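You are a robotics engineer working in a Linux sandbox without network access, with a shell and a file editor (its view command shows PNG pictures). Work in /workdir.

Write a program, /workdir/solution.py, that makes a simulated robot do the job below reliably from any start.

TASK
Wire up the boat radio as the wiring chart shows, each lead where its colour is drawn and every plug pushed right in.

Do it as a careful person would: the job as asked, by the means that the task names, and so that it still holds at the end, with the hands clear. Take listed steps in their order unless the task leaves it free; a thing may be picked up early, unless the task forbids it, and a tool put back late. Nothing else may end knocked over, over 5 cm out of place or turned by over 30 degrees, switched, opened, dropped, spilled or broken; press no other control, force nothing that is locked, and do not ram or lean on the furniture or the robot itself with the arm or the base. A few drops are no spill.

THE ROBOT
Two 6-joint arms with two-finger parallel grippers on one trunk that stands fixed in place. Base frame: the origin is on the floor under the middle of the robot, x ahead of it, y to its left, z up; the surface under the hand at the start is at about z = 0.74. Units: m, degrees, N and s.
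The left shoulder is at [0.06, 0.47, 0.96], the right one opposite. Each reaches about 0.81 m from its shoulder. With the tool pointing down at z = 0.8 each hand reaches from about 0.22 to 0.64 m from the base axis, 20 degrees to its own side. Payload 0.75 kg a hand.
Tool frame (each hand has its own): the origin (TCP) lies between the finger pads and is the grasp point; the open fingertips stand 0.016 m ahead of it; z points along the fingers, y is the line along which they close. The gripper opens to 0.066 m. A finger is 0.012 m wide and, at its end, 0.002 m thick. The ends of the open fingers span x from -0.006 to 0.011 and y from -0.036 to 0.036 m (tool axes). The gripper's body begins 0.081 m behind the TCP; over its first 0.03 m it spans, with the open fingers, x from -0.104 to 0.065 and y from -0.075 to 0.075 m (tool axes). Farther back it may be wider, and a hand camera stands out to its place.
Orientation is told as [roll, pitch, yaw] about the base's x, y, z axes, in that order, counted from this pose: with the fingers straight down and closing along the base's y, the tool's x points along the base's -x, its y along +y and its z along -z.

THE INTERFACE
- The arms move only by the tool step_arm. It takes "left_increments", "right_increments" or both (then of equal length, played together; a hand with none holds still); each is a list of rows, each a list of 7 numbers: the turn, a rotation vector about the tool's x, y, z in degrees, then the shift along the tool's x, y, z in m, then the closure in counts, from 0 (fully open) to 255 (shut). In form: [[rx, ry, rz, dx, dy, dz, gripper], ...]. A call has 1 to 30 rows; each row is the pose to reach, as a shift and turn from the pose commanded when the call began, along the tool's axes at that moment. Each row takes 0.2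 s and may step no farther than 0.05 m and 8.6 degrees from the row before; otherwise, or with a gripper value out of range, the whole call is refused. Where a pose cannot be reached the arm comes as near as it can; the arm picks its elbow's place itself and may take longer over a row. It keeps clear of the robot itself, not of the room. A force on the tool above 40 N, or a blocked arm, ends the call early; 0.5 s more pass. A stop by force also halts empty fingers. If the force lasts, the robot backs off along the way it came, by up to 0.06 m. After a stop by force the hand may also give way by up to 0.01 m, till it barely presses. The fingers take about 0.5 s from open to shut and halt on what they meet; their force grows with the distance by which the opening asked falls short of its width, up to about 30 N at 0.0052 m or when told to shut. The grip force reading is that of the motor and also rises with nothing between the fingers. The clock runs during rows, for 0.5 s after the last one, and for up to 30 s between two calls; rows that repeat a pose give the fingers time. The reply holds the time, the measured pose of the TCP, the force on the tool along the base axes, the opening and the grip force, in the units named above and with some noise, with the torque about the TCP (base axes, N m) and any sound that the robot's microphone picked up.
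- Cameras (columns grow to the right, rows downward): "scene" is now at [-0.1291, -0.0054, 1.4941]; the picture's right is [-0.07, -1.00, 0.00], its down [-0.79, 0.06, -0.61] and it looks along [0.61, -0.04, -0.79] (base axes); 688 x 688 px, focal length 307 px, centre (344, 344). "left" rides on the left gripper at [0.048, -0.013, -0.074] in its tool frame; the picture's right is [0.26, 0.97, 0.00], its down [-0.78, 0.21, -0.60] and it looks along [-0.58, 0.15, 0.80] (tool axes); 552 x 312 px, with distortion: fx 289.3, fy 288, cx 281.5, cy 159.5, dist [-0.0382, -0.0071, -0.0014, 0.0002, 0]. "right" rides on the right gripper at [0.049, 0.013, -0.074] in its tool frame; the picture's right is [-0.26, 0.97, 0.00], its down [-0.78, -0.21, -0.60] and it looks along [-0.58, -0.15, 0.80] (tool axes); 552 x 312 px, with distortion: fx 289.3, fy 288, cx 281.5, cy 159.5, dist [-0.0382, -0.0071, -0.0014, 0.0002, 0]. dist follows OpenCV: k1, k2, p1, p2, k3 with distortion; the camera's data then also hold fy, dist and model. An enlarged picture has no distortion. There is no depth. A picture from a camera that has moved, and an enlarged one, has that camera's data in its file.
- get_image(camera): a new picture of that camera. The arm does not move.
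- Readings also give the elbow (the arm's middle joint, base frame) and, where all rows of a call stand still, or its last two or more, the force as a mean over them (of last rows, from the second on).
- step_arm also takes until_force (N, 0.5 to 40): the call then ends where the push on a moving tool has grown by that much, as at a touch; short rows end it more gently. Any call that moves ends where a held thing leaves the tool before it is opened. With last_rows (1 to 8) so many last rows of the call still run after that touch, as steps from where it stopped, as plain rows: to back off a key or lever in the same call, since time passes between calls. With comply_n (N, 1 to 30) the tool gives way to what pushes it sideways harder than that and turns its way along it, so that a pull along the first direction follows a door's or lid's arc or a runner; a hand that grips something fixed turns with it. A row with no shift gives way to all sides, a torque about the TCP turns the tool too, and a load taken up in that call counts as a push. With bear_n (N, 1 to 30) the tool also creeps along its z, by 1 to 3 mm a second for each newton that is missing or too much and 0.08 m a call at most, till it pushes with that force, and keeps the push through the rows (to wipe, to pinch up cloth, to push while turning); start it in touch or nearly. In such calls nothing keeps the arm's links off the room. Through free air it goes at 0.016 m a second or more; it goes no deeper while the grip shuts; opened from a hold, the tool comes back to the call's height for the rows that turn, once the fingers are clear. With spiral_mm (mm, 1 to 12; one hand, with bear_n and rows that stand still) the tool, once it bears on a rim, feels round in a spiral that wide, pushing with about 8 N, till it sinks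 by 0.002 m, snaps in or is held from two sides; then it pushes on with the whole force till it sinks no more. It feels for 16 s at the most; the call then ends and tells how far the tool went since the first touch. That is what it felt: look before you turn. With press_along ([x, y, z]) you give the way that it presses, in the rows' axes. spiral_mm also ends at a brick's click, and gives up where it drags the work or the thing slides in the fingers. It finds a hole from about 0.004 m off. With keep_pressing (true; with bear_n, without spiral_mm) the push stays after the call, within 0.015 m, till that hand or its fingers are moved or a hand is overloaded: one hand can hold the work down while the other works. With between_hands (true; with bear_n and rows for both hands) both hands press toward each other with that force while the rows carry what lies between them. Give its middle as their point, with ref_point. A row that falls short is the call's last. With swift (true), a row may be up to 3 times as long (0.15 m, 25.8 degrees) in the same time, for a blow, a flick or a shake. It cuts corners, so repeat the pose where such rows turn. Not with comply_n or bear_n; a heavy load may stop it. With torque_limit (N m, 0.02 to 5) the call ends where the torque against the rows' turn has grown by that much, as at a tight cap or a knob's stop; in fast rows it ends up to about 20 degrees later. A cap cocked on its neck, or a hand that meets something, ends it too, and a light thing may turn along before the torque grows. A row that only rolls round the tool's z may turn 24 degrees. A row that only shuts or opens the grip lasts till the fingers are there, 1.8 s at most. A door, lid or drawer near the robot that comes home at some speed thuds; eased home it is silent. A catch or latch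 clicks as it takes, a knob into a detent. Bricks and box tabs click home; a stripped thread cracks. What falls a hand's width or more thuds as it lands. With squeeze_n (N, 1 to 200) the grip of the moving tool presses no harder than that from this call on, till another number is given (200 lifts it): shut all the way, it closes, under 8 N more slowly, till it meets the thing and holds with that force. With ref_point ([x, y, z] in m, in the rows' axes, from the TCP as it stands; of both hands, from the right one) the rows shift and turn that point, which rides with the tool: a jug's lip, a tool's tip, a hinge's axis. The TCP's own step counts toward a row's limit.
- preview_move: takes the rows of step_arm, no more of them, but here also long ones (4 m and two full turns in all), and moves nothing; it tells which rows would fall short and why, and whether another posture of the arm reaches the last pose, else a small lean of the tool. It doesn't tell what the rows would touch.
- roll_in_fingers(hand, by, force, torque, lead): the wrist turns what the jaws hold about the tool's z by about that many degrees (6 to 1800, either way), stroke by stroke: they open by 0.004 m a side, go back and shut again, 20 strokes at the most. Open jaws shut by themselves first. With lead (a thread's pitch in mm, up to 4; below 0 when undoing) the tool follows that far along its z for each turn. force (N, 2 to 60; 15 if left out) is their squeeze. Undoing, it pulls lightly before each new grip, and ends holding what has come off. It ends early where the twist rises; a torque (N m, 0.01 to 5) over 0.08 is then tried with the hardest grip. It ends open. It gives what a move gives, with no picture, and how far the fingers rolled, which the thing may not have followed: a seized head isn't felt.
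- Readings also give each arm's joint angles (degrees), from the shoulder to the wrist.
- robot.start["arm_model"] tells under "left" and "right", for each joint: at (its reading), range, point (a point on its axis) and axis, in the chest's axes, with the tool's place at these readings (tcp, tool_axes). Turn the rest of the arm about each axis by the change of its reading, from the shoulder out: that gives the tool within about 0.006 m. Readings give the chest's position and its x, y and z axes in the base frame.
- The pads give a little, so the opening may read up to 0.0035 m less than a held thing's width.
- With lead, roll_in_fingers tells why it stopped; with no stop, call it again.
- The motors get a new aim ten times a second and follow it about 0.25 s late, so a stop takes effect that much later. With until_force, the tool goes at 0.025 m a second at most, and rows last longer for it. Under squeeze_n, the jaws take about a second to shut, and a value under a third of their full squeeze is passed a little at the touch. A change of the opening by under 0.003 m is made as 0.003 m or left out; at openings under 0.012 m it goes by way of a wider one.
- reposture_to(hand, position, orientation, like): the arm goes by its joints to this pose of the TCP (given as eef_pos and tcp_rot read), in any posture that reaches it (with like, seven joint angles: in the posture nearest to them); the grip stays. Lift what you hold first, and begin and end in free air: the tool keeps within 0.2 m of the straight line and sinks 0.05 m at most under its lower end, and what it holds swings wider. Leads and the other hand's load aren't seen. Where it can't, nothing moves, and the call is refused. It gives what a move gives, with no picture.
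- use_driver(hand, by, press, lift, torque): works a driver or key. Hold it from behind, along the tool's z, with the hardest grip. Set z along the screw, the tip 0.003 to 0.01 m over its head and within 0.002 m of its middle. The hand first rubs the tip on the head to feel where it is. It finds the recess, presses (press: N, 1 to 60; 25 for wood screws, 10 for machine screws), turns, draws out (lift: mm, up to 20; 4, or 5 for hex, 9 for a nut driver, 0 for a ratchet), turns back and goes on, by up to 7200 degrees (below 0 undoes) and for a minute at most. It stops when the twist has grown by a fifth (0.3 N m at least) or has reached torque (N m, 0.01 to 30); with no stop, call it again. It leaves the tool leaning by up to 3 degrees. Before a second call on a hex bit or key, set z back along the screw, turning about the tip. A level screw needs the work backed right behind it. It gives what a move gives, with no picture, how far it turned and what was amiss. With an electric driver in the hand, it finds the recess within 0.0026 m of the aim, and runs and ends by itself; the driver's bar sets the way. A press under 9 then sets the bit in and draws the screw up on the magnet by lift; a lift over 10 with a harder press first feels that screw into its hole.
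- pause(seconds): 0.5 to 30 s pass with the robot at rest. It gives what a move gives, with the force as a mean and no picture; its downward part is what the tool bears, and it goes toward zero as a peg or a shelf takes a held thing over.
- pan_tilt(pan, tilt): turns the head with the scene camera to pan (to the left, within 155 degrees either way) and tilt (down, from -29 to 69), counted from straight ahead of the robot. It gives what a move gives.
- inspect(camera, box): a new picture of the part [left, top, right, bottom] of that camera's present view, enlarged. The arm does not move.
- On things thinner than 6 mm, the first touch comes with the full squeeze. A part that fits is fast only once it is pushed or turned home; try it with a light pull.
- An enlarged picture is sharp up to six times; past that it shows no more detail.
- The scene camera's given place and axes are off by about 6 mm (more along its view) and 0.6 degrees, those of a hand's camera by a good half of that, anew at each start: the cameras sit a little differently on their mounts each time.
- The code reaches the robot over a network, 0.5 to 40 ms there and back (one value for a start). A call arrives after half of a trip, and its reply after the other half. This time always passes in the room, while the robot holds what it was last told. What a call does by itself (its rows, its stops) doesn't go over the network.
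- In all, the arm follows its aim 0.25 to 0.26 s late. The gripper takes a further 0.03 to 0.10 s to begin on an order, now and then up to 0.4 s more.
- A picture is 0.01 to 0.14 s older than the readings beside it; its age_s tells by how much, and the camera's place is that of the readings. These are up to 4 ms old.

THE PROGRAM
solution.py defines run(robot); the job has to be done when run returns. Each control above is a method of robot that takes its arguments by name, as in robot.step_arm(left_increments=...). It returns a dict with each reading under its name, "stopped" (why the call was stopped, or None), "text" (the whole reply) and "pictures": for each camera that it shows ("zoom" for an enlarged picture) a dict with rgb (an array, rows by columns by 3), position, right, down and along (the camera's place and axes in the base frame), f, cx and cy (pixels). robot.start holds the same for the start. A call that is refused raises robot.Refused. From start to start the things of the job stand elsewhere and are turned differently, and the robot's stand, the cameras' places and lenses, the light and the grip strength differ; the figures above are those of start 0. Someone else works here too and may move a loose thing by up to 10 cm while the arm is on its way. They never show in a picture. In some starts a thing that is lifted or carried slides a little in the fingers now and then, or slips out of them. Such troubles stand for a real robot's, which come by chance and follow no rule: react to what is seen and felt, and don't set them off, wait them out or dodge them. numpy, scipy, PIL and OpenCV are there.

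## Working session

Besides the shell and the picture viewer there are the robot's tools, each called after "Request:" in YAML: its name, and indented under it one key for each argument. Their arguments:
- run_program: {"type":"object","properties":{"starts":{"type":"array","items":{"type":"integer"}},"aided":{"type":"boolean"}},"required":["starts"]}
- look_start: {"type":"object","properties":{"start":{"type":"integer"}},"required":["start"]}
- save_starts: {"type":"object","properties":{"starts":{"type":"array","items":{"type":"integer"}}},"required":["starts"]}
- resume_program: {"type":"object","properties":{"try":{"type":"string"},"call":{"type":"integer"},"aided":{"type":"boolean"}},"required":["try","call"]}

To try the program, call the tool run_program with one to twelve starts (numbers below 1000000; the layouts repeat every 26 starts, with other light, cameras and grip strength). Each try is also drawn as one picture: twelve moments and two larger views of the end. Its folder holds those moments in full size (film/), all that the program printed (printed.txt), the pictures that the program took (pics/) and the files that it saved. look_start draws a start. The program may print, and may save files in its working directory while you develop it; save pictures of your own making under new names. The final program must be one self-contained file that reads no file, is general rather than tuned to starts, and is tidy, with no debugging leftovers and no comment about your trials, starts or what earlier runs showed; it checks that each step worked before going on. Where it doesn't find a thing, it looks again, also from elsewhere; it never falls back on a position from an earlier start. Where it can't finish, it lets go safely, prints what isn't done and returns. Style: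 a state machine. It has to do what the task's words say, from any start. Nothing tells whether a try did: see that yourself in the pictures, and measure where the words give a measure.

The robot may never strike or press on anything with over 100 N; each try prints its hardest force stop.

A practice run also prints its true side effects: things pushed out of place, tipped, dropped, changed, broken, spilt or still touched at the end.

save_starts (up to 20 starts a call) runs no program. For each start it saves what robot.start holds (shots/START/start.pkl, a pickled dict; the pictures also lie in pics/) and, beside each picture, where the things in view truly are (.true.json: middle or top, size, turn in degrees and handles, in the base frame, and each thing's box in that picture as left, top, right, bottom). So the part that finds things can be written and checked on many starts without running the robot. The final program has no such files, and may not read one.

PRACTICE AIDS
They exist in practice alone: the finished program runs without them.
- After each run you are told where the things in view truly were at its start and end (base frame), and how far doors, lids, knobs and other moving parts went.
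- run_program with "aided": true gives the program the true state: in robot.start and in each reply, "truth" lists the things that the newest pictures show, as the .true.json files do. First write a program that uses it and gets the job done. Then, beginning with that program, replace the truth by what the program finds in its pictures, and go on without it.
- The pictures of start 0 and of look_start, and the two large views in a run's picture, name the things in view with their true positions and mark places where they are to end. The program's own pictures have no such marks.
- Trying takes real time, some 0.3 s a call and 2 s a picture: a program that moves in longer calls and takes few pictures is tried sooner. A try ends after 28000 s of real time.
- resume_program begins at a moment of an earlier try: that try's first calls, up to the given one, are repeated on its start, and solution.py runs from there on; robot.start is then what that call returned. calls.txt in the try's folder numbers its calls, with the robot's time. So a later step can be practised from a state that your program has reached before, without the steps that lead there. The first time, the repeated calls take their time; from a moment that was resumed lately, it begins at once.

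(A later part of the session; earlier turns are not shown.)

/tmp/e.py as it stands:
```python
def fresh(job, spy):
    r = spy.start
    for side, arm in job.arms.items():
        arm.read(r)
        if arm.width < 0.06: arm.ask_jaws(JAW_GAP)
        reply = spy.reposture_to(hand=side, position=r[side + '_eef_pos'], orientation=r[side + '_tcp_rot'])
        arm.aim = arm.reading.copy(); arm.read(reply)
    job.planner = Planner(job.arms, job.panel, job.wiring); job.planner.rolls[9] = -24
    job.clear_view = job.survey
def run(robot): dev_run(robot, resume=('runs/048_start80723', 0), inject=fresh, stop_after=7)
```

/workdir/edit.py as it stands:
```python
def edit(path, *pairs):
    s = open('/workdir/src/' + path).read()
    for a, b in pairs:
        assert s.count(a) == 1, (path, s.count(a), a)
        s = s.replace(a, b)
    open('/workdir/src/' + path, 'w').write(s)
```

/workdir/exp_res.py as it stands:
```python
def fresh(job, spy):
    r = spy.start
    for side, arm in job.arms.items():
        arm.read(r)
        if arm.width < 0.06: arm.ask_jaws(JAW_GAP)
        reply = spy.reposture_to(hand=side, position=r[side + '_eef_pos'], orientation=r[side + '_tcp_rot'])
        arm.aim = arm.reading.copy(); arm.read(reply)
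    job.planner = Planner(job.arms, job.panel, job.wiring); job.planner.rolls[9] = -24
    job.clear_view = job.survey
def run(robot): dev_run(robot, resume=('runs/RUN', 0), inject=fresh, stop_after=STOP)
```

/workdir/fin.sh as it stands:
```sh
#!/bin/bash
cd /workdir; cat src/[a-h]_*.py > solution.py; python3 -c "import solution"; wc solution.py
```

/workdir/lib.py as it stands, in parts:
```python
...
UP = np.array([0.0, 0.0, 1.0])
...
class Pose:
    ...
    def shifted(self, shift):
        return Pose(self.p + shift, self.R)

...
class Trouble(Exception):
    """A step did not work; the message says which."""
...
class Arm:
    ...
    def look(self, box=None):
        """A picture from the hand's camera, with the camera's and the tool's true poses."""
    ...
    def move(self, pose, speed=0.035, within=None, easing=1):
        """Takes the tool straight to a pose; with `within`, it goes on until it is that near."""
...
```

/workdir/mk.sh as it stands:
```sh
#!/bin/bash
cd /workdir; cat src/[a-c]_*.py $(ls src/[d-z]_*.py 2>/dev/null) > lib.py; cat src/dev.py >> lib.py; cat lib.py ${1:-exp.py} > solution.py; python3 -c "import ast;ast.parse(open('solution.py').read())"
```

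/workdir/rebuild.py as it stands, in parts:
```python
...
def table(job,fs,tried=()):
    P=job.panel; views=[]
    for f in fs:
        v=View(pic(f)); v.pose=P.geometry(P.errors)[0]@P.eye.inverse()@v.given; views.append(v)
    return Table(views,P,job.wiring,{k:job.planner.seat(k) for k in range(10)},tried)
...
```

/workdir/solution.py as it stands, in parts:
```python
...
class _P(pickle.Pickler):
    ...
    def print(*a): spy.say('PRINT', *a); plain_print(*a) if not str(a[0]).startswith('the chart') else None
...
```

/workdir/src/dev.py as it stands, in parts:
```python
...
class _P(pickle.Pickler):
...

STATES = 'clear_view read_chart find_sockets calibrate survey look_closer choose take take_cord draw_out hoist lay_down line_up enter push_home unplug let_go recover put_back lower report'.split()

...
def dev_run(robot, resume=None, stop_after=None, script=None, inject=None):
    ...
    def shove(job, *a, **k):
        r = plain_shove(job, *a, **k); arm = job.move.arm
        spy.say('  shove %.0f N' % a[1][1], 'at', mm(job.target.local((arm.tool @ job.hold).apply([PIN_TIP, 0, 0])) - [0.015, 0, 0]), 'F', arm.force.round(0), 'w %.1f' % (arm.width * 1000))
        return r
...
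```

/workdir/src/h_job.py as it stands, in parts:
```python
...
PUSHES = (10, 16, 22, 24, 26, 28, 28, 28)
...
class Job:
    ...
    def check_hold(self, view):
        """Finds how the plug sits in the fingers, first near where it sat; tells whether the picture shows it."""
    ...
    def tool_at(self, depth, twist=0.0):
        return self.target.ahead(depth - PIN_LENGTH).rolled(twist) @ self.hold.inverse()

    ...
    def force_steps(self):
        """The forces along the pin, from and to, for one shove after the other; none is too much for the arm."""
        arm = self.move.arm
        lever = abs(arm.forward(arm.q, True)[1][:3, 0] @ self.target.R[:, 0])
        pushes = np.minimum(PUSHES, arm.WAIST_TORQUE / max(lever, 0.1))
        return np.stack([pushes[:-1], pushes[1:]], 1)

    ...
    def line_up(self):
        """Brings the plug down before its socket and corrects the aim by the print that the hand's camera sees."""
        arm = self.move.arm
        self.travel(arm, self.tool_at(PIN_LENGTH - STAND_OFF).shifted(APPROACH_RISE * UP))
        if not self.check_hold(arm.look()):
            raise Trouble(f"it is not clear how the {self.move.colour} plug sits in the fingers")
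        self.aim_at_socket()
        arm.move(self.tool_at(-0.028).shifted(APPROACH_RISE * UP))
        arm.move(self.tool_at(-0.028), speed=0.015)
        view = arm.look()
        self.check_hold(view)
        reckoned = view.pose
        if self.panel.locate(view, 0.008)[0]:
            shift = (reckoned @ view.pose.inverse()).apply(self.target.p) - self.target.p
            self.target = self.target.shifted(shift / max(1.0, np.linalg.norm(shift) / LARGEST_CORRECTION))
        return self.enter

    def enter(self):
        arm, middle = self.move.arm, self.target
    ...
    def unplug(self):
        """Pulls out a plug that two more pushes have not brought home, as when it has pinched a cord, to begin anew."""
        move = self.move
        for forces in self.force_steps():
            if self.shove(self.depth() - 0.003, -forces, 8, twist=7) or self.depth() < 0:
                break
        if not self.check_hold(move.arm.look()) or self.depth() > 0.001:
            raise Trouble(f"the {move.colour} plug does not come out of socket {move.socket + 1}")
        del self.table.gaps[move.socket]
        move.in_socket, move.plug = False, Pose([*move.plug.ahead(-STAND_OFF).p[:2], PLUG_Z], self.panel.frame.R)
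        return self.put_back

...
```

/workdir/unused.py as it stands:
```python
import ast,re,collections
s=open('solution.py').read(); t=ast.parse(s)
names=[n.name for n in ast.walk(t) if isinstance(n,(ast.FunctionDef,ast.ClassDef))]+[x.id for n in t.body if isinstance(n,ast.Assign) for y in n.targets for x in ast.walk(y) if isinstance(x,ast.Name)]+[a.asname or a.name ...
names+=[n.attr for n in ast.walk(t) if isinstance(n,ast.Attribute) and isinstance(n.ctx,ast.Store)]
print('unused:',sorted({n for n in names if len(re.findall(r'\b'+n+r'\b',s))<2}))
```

View /workdir/v/m.png

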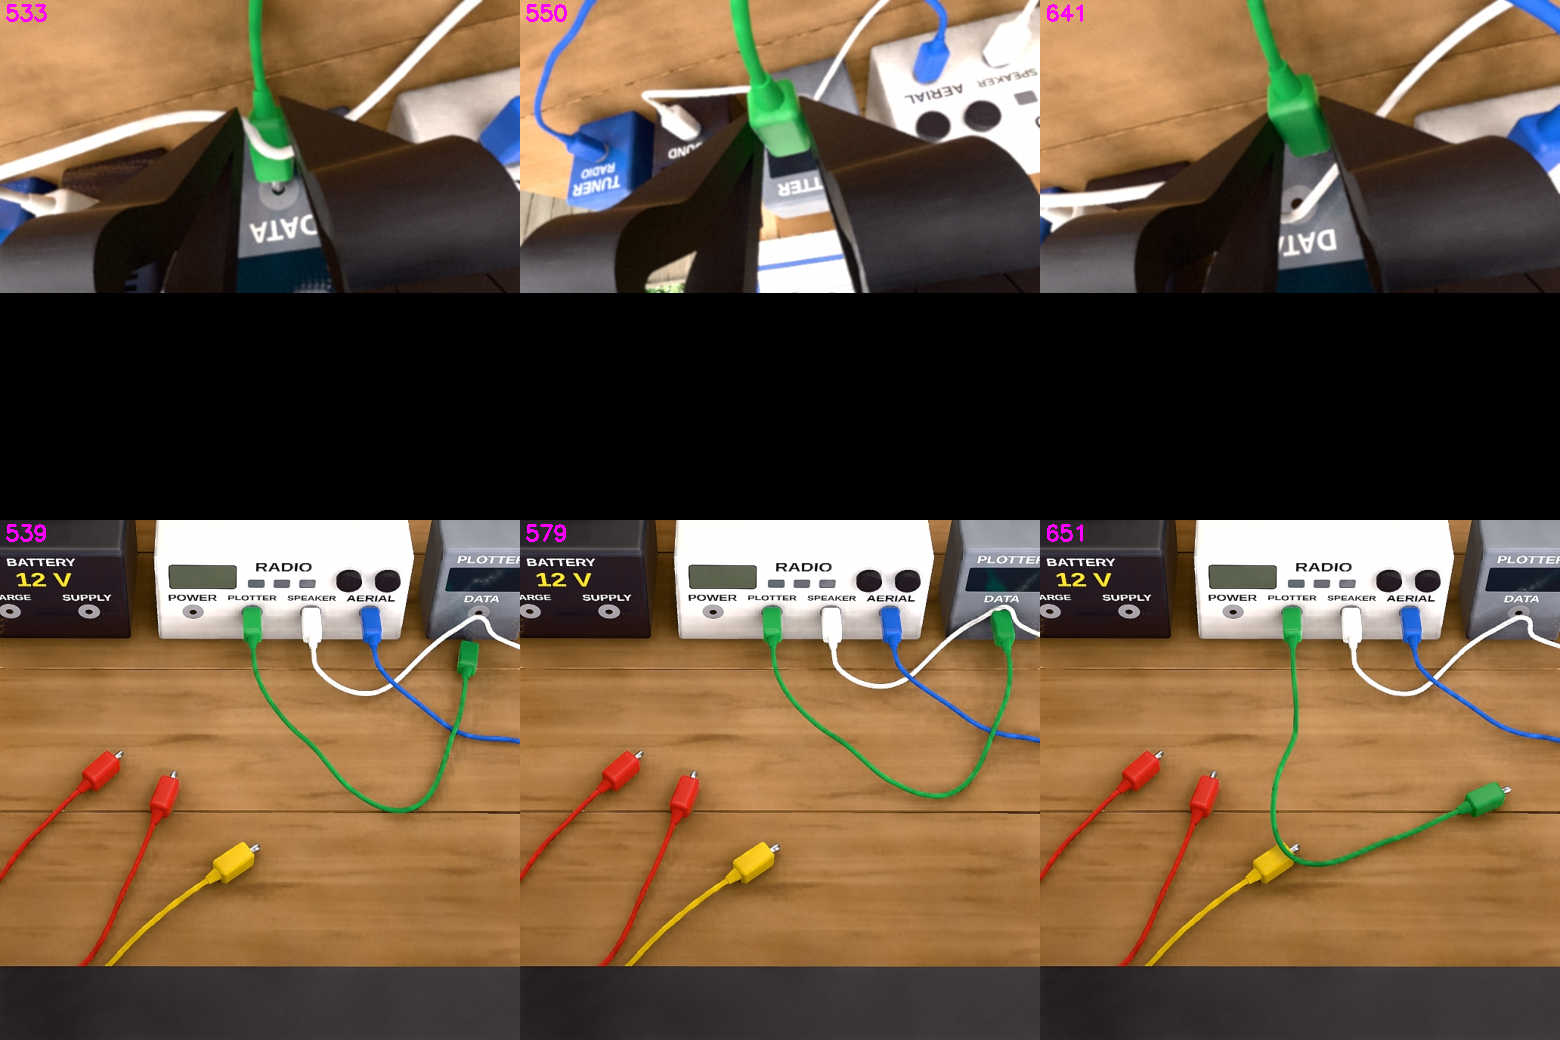

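```bash
cd /workdir && python3 - <<'E'
from edit import edit
edit('h_job.py',
('''        for forces in self.force_steps():
            if self.shove(self.depth() - 0.003, -forces, 8, twist=7) or self.depth() < 0:
                break
        if not self.check_hold(move.arm.look()) or self.depth() > 0.001:
            raise Trouble(f"the {move.colour} plug does not come out of socket {move.socket + 1}")
        del self.table.gaps[move.socket]
''','''        self.attempts["unplug", move.socket] += 1
        for forces in np.vstack([(0, PUSHES[0]), self.force_steps()]):
            if self.shove(self.depth() - 0.004, -forces, 8, twist=7) or self.depth() < -0.004:
                break
        if self.depth() > -0.004:
            raise Trouble(f"the {move.colour} plug does not come out of socket {move.socket + 1}")
        self.check_hold(move.arm.look())
        del self.table.gaps[move.socket]
'''),
('''        return self.enter

''','''        return self.clear_socket if self.attempts["unplug", self.move.socket] else self.enter

    def clear_socket(self):
        """Presses down with the pin any cord that hangs right before the socket."""
        for depth, rise in ((-0.028, 0.016), (-0.003, 0.016), (-0.003, -0.023), (-0.028, -0.023), (-0.028, 0.0)):
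            self.move.arm.move(self.tool_at(depth).shifted(rise * UP), speed=0.006)
        self.check_hold(self.move.arm.look())
        return self.enter

'''))
edit('dev.py',("line_up enter push_home","line_up clear_socket enter push_home"))
E
sed 's/RUN/048_start80723/; s/STOP/5/' exp_res.py > /tmp/e.py; ./mk.sh /tmp/e.py
```

```text
(no output)
```

Request:
resume_program:
  try: "048_start80723"
  call: 412

```text
start 80723: the program ran to its end; ended at 938 s after 166 calls; force stops 0; side effects: none; picture: runs/051_start80723/film.png
truly, at the start (base frame, m): yellow radio lead middle [0.349, 0.108, 0.751]; yellow radio plug middle [0.468, 0.105, 0.748], turned -117.0 degrees; yellow radio plug middle [0.424, 0.02, 0.748], turned -117.0 degrees; red radio lead middle [0.255, 0.116, 0.744]; red radio plug middle [0.373, 0.14, 0.748], turned -101.0 degrees; red radio plug middle [0.352, 0.047, 0.748], turned -101.0 degrees; green radio lead middle [0.259, 0.139, 0.743]; green radio plug middle [0.357, 0.199, 0.748], turned -84.0 degrees; green radio plug middle [0.378, 0.104, 0.748], turned -84.0 degrees; white radio lead middle [0.304, -0.287, 0.743]; white radio plug middle [0.402, -0.219, 0.748], turned -79.0 degrees; white radio plug middle [0.421, -0.313, 0.748], turned -79.0 degrees; blue radio lead middle [0.255, -0.102, 0.743]; blue radio plug middle [0.372, -0.076, 0.748], turned -101.0 degrees; blue radio plug middle [0.353, -0.17, 0.748], turned -101.0 degrees
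truly, at the end (base frame, m): yellow radio lead middle [0.247, 0.153, 0.745]; yellow radio plug middle [0.295, -0.007, 0.748], turned 36.0 degrees; yellow radio plug middle [0.363, 0.276, 0.748], turned 126.0 degrees; red radio lead middle [0.389, 0.125, 0.751]; red radio plug middle [0.438, 0.288, 0.748], turned -31.0 degrees; red radio plug middle [0.505, 0.028, 0.78], turned -90.0 degrees; green radio lead middle [0.408, -0.125, 0.771]; green radio plug middle [0.505, -0.024, 0.78], turned 90.0 degrees; green radio plug middle [0.505, -0.225, 0.78], turned -47.0 degrees; white radio lead middle [0.475, -0.199, 0.774]; white radio plug middle [0.505, -0.325, 0.78], turned 90.0 degrees; white radio plug middle [0.505, -0.076, 0.78], turned -77.0 degrees; blue radio lead middle [0.431, -0.274, 0.76]; blue radio plug middle [0.505, -0.128, 0.78], turned -90.0 degrees; blue radio plug middle [0.505, -0.42, 0.78], turned -90.0 degrees
```

```bash
cd /workdir && cut -c1-130 runs/051_start80723/trace.txt | grep -v '  fit' | sed -n '24,75p'; ls runs/051_start80723/pics | grep png | sed 's/.png//' | tr '\n' ' '
```

```text
  51  755.0 let_go 
  54  759.6 survey 
  59  763.9   gaps 4:0.2 5:0.1 6:0.1 7:3.0 8:-0.1 9:-0.0 loose yyrr cpu 1.2
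  59  763.9 choose 
  59  763.9 take -0.2 green [ 0.498 -0.219] yaw1 right lean30 land0.0 -> S7 RESEAT
  66  773.6 unplug 
  67  776.2   shove -10 N at [-12.5   9.9 -13.2] F [ 5.  5. -0.] w 15.0
  68  776.2 put_back 
  69  778.0 lay_down 
  73  785.5 let_go 
  75  788.2 survey 
  80  793.5   gaps 4:0.2 5:0.1 6:0.1 8:-0.2 9:-0.0 loose yyrrg cpu 1.2
  80  793.5 choose 
  80  793.5 take 0.4 green [ 0.345 -0.17 ] yaw-72 right lean30 land0.0 -> S7
  88  805.7 draw_out 
  88  805.7 line_up 
  94  815.1   locate 1 shift [-0.1 -0.2 -0.5]
  94  815.1 clear_socket 
 100  825.5 enter 
 103  830.4   shove 0 N at [ 2.2 -0.5 -0.7] F [-8. -5.  3.] w 15.0
 104  832.3   shove 10 N at [ 6.  -0.7 -0.4] F [-6.  3. -2.] w 15.0
 104  832.3 push_home 
 105  834.8   shove 16 N at [10.5 -0.6 -0.4] F [-5.  7. -6.] w 15.0
 106  837.3   shove 22 N at [11.9 -0.4 -0.8] F [-19.   2.  -0.] w 15.0
 107  839.8   shove 24 N at [13.9 -0.6 -1.1] F [-21.   2.  -1.] w 15.0
 112  848.9   shove 16 N at [ 9.7 -0.6 -0.3] F [-11.   4.  -1.] w 15.0
 113  851.4   shove 22 N at [10.7 -0.5 -0.7] F [-18.   3.   0.] w 15.0
 114  853.9   shove 24 N at [12.6 -0.6 -0.7] F [-18.   4.  -1.] w 15.0
 114  853.9 let_go 
 117  858.0 survey 
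 122  862.5   gaps 4:0.1 5:0.1 6:0.1 7:-0.2 8:-0.1 9:-0.0 loose yyrr cpu 1.1
 122  862.5 choose 
 122  862.5 take 0.2 red [0.345 0.051] yaw-16 left lean30 land0.0 -> S3 tail[0.42 0.33]
 129  872.7 draw_out 
 129  872.7 hoist 
 134  888.0 line_up 
 139  894.2   locate 3 shift [ 0.4 -0.7 -0.4]
 139  894.2 enter 
 145  903.2   shove 0 N at [1.9 0.5 0.7] F [-7.  9.  2.] w 15.0
 146  905.1   shove 10 N at [ 5.3  0.7 -1.4] F [-14.   8.  -2.] w 15.0
 146  905.1 push_home 
 147  907.6   shove 16 N at [10.5  1.3 -1.2] F [-14.   3.  -4.] w 15.0
 148  910.1   shove 20 N at [11.5  1.7 -1.4] F [-27.   9.   1.] w 15.0
 149  912.6   shove 20 N at [12.2  1.8 -1.3] F [-29.  11.   1.] w 15.0
 150  915.2   shove 20 N at [12.6  1.7 -1.5] F [-28.  10.   2.] w 15.0
 156  924.0   shove 16 N at [ 9.5  1.4 -0.9] F [-24.  11.   2.] w 15.0
 157  926.6   shove 20 N at [10.8  2.1 -1.6] F [-29.  12.   2.] w 15.0
 158  929.1   shove 20 N at [11.2  2.3 -1.8] F [-29.  11.   1.] w 15.0
 158  929.1 let_go 
 161  933.0 survey 
 166  938.3   gaps 3:0.4 4:0.2 5:0.1 6:0.2 7:-0.2 8:-0.1 9:-0.0 loose yyr cpu 1.1
461_zoom 464_zoom 465_zoom 466_zoom 469_right 473_right 492_zoom 493_zoom 494_zoom 497_right 501_right 520_zoom 521_zoom 522_zoom 525_right 529_right 531_right 541_zoom 542_zoom 543_zoom 547_right 552_right 555_right 558_right 564_right 585_zoom 586_zoom 587_zoom 590_left 594_left 602_left 605_left 631_zoom 632_zoom 633_zoom 
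```

```bash
cd /workdir && grep -E '^374 ' runs/048_start80723/calls.txt; grep -E '^272 ' runs/048_start80859/calls.txt; sed '$d' exp_res.py > /tmp/e.py; cat >> /tmp/e.py <<'E'
def run(robot):
    late = robot.start['time_s'] > 540
    dev_run(robot, resume=('runs/048_start80723' if late else 'runs/048_start80859', 0), inject=fresh, stop_after=1 if late else 2)
E
./mk.sh /tmp/e.py
```

```text
374 619.6 s inspect
272 427.5 s inspect
```

Request:
resume_program:
  try: "048_start80723"
  call: 374

```text
start 80723: the program ran to its end; ended at 681 s after 43 calls; force stops 1, the hardest at 43 N; side effects: none; picture: runs/052_start80723/film.png
truly, at the start (base frame, m): yellow radio lead middle [0.349, 0.108, 0.751]; yellow radio plug middle [0.468, 0.105, 0.748], turned -117.0 degrees; yellow radio plug middle [0.424, 0.02, 0.748], turned -117.0 degrees; red radio lead middle [0.255, 0.116, 0.744]; red radio plug middle [0.373, 0.14, 0.748], turned -101.0 degrees; red radio plug middle [0.352, 0.047, 0.748], turned -101.0 degrees; green radio lead middle [0.259, 0.139, 0.743]; green radio plug middle [0.357, 0.199, 0.748], turned -84.0 degrees; green radio plug middle [0.378, 0.104, 0.748], turned -84.0 degrees; white radio lead middle [0.304, -0.287, 0.743]; white radio plug middle [0.402, -0.219, 0.748], turned -79.0 degrees; white radio plug middle [0.421, -0.313, 0.748], turned -79.0 degrees; blue radio lead middle [0.255, -0.102, 0.743]; blue radio plug middle [0.372, -0.076, 0.748], turned -101.0 degrees; blue radio plug middle [0.353, -0.17, 0.748], turned -101.0 degrees
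truly, at the end (base frame, m): yellow radio lead middle [0.247, 0.153, 0.745]; yellow radio plug middle [0.295, -0.007, 0.748], turned 36.0 degrees; yellow radio plug middle [0.363, 0.276, 0.748], turned 126.0 degrees; red radio lead middle [0.269, 0.126, 0.743]; red radio plug middle [0.376, 0.1, 0.748], turned -132.0 degrees; red radio plug middle [0.353, 0.047, 0.748], turned -108.0 degrees; green radio lead middle [0.408, -0.124, 0.771]; green radio plug middle [0.505, -0.024, 0.78], turned 90.0 degrees; green radio plug middle [0.505, -0.225, 0.78], turned -66.0 degrees; white radio lead middle [0.447, -0.202, 0.772]; white radio plug middle [0.505, -0.325, 0.78], turned 90.0 degrees; white radio plug middle [0.505, -0.076, 0.78], turned -81.0 degrees; blue radio lead middle [0.43, -0.274, 0.762]; blue radio plug middle [0.505, -0.128, 0.78], turned -90.0 degrees; blue radio plug middle [0.505, -0.42, 0.78], turned -90.0 degrees
```

Request:
resume_program:
  try: "048_start80859"
  call: 272

```text
start 80859: the program ran to its end; ended at 535 s after 71 calls; force stops 0; side effects: none; picture: runs/053_start80859/film.png
truly, at the start (base frame, m): yellow radio lead middle [0.273, -0.009, 0.743]; yellow radio plug middle [0.392, 0.009, 0.748], turned -105.0 degrees; yellow radio plug middle [0.367, -0.084, 0.748], turned -105.0 degrees; red radio lead middle [0.34, 0.108, 0.743]; red radio plug middle [0.435, 0.181, 0.748], turned -76.0 degrees; red radio plug middle [0.458, 0.088, 0.748], turned -76.0 degrees; green radio lead middle [0.25, 0.254, 0.743]; green radio plug middle [0.354, 0.313, 0.748], turned -84.0 degrees; green radio plug middle [0.364, 0.218, 0.748], turned -84.0 degrees; white radio lead middle [0.367, -0.42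, 0.743]; white radio plug middle [0.481, -0.383, 0.748], turned -95.0 degrees; white radio plug middle [0.472, -0.479, 0.748], turned -95.0 degrees; blue radio lead middle [0.279, -0.161, 0.743]; blue radio plug middle [0.397, -0.14, 0.748], turned -104.0 degrees; blue radio plug middle [0.374, -0.234, 0.748], turned -104.0 degrees
truly, at the end (base frame, m): yellow radio lead middle [0.346, 0.19, 0.781]; yellow radio plug middle [0.505, 0.19, 0.78], turned -90.0 degrees; yellow radio plug middle [0.324, 0.29, 0.748], turned 143.0 degrees; red radio lead middle [0.397, 0.08, 0.77]; red radio plug middle [0.505, 0.028, 0.78], turned -90.0 degrees; red radio plug middle [0.505, 0.12, 0.78], turned 90.0 degrees; green radio lead middle [0.268, 0.335, 0.746]; green radio plug middle [0.301, 0.179, 0.748], turned 30.0 degrees; green radio plug middle [0.403, 0.417, 0.748], turned 101.0 degrees; white radio lead middle [0.271, -0.481, 0.743]; white radio plug middle [0.314, -0.366, 0.748], turned -49.0 degrees; white radio plug middle [0.41, -0.502, 0.748], turned -100.0 degrees; blue radio lead middle [0.429, -0.274, 0.763]; blue radio plug middle [0.505, -0.128, 0.78], turned -90.0 degrees; blue radio plug middle [0.505, -0.42, 0.78], turned -90.0 degrees
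```

```bash
cd /workdir; for r in runs/05[23]*; do echo $r; cut -c1-130 $r/trace.txt | head -42; done
```

```text
runs/052_start80723
   2  621.1 survey 
   5  621.1   gaps 4:0.2 5:-0.2 6:0.2 8:-0.2 9:-0.0 loose yyrrg cpu 1.0
   5  621.1 choose 
   5  621.1 take 0.6 green [ 0.315 -0.166] yaw-75 right lean30 land0.0 -> S7
   8  627.9   fit share 0.52 moved [ 0.4  0.4 -0.2] [-0.2  0.4 -3.1] w 29.9
   8  627.9   fit share 0.58 moved [ 3.9  1.5 -4.6] [-0.4  1.4 -2.5] w 29.9
   8  627.9   fit share 0.45 moved [ 0.2  3.9 -4.3] [-2.3  7.7 -3.5] w 29.9
  15  635.9   fit share 0.58 moved [ 0.5  0.  -0.5] [-0.   2.6 -0.3] w 15.0
  15  635.9   fit share 0.67 moved [ 0.9  0.  -0.2] [0.1 5.4 0.1] w 15.0
  15  635.9   fit share 0.76 moved [ 4.1 -0.2 -1.1] [-0.   8.1 -1. ] w 15.0
  15  635.9 draw_out 
  15  635.9 line_up 
  18  641.5   fit share 0.88 moved [-3.4 -0.1  0.4] [ 0.4 -6.3  0.1] w 15.0
  18  641.5   fit share 0.86 moved [-4.4 -0.1  0.4] [ 0.5 -8.4  0.4] w 15.0
  18  641.5   fit share 0.86 moved [-5.   0.   0.7] [ 0.3 -7.9  0.2] w 15.0
  21  645.4   fit share 0.90 moved [-0.9 -0.  -0.4] [0.3 0.2 0.4] w 15.0
  21  645.4   fit share 0.86 moved [-1.   0.1 -0.3] [0.5 0.3 0.7] w 15.0
  21  645.4   fit share 0.84 moved [-1.1  0.1 -0.2] [0.6 0.4 0.8] w 15.0
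  21  645.4   locate 2 shift [ 0.1  0.1 -0.3]
  21  645.4 enter 
  24  650.5   shove 0 N at [ 2.1 -0.6 -0.9] F [-8. -5.  3.] w 15.0
  25  652.4   shove 10 N at [ 6.  -1.  -0.3] F [-8.  2. -1.] w 15.0
  25  652.4 push_home 
  26  654.9   shove 16 N at [10.5 -0.9 -0.1] F [-8.  5. -4.] w 15.0
  27  657.5   shove 22 N at [12.5 -0.8 -0.8] F [-19.   2.  -1.] w 15.0
  28  660.0   shove 24 N at [15.5 -1.  -1.2] F [-19.   4.  -3.] w 15.0
  33  667.9   shove 16 N at [ 9.8 -0.5 -0.1] F [-14.   3.   0.] w 15.0
  34  670.4   shove 22 N at [10.8 -0.7 -0.6] F [-19.   3.   0.] w 15.0
  35  672.9   shove 24 N at [13.3 -0.6 -1. ] F [-17.   4.  -2.] w 15.0
  35  672.9 let_go 
  38  676.8 survey 
  43  681.3   gaps 4:0.2 5:-0.2 6:0.2 7:-0.1 8:-0.1 9:-0.0 loose yyrr cpu 1.1
runs/053_start80859
   2  429.1 survey 
   5  429.1   gaps 2:0.1 3:-0.2 6:0.3 9:2.4 loose yyggww cpu 1.1
   5  429.1 choose 
   5  429.1 take -0.4 blue [ 0.5   -0.424] yaw0 right lean30 land0.0 -> S9 RESEAT
   8  435.3   fit share 0.85 moved [-0.3  2.2  0.6] [-1.  -0.8  0.6] w 30.0
  12  439.3   fit share 0.93 moved [-0.2 -0.2  0.7] [-0.  -1.9 -0.5] w 15.0
  12  439.3 push_home 
  13  441.9   shove 16 N at [ 9.8 -0.5  0.4] F [-14.   3.   0.] w 15.0
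  14  444.5   shove 22 N at [13.8 -0.5  0.2] F [-18.   3.  -1.] w 15.0
  19  452.1   shove 16 N at [10.5 -0.3 -0.7] F [-17.   3.  -0.] w 14.7
  20  454.7   shove 22 N at [13.  -0.2 -1.2] F [-19.   3.  -2.] w 14.7
  20  454.7 let_go 
  22  457.4 survey 
  27  461.9   gaps 2:0.1 3:-0.1 6:0.4 9:-0.1 loose yyggww cpu 1.2
  27  461.9 choose 
  27  461.9 take 1.3 yellow [0.39  0.006] yaw-17 left lean30 land0.0 -> S1 tail[0.35 0.32]
  30  468.7   fit share 0.93 moved [-1.   0.6  0.1] [-0.2 -0.2 -0.1] w 30.0
  37  476.9   fit share 1.00 moved [-0.4  0.   1.7] [-0.3 -0.4  0.2] w 15.0
  37  476.9 draw_out 
  37  476.9 hoist 
  42  492.7 line_up 
  44  494.9   fit share 1.00 moved [-0.6 -0.2  0.1] [-0.1 -4.3  0.1] w 15.0
  47  498.6   fit share 0.98 moved [ 0.   0.  -0.1] [-0.1 -0.5  0.1] w 15.0
  47  498.6   locate 2 shift [ 0.5  0.2 -0.4]
  47  498.6 enter 
  53  507.8   shove 0 N at [1.5 0.1 0.1] F [-7.  5.  3.] w 15.0
  54  509.7   shove 10 N at [ 6.4 -0.1  0.6] F [-15.   4.   3.] w 15.0
  54  509.7 push_home 
  55  512.2   shove 16 N at [10.4  0.3  1.2] F [-16.   2.  -2.] w 15.0
  56  514.8   shove 22 N at [14.4  0.1  0.4] F [-24.   2.  -2.] w 15.0
  62  524.0   shove 16 N at [ 9.7  0.1 -0.5] F [-21.   4.   0.] w 14.7
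  63  526.5   shove 22 N at [12.8  0.4 -1.1] F [-22.   1.  -5.] w 14.7
  63  526.5 let_go 
  66  530.7 survey 
  71  535.3   gaps 1:0.8 2:0.1 3:-0.1 6:0.4 9:-0.2 loose yggww cpu 1.2
```

```bash
cd /workdir && ./fin.sh && python3 unused.py; awk 'length>120{print FILENAME": "FNR": "length}' solution.py; python3 -m pyflakes solution.py 2>/dev/null | head; grep -n "def is_in_doubt" -A8 solution.py; python3 -c "
for l in (17,19,25,21,23,0,4,8,12,14,2,10): print(91000+l+26*(l%7),end=', ')"
```

```text
  1922  12047 100880 solution.py
unused: ['__matmul__']
solution.py: 1608: 122
1607:    def is_in_doubt(self, socket):
1608-        """Whether a plug looks a little out, or more so than its fellow, and moved at its last push; or has crept out."""
1609-        gap, pushed = self.table.gaps[socket], self.gaps_after_push[socket]
1610-        fellow = min(self.table.gaps.get(k, gap) for k in self.planner.sockets_of(self.wiring[socket]))
1611-        looks_out = max(gap, pushed) > SEATED_GAP or gap > fellow + GAP_NOISE
1612-        moved = gap < self.gaps_before_push.get(socket, np.inf) - GAP_NOISE
1613-        return (looks_out and moved) or gap > pushed + GAP_NOISE
1614-
1615-    def reseat(self, sockets):
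91095, 91149, 91129, 91021, 91075, 91000, 91108, 91034, 91142, 91014, 91054, 91088, 
```

```bash
cd /workdir && python3 - <<'E'
from edit import edit
edit('h_job.py',('"""Whether a plug looks a little out, or more so than its fellow, and moved at its last push; or has crept out."""','"""Whether a plug looks a little out and still moved at its last push, or has crept out since."""'))
E
./fin.sh; awk 'length>120' solution.py | wc -l; mkdir -p old/v11 && cp src/*.py old/v11/; md5sum solution.py
```

```text
  1922  12043 100863 solution.py
0
ea7649d8073a0e4b1e59d3117980569c  solution.py
```

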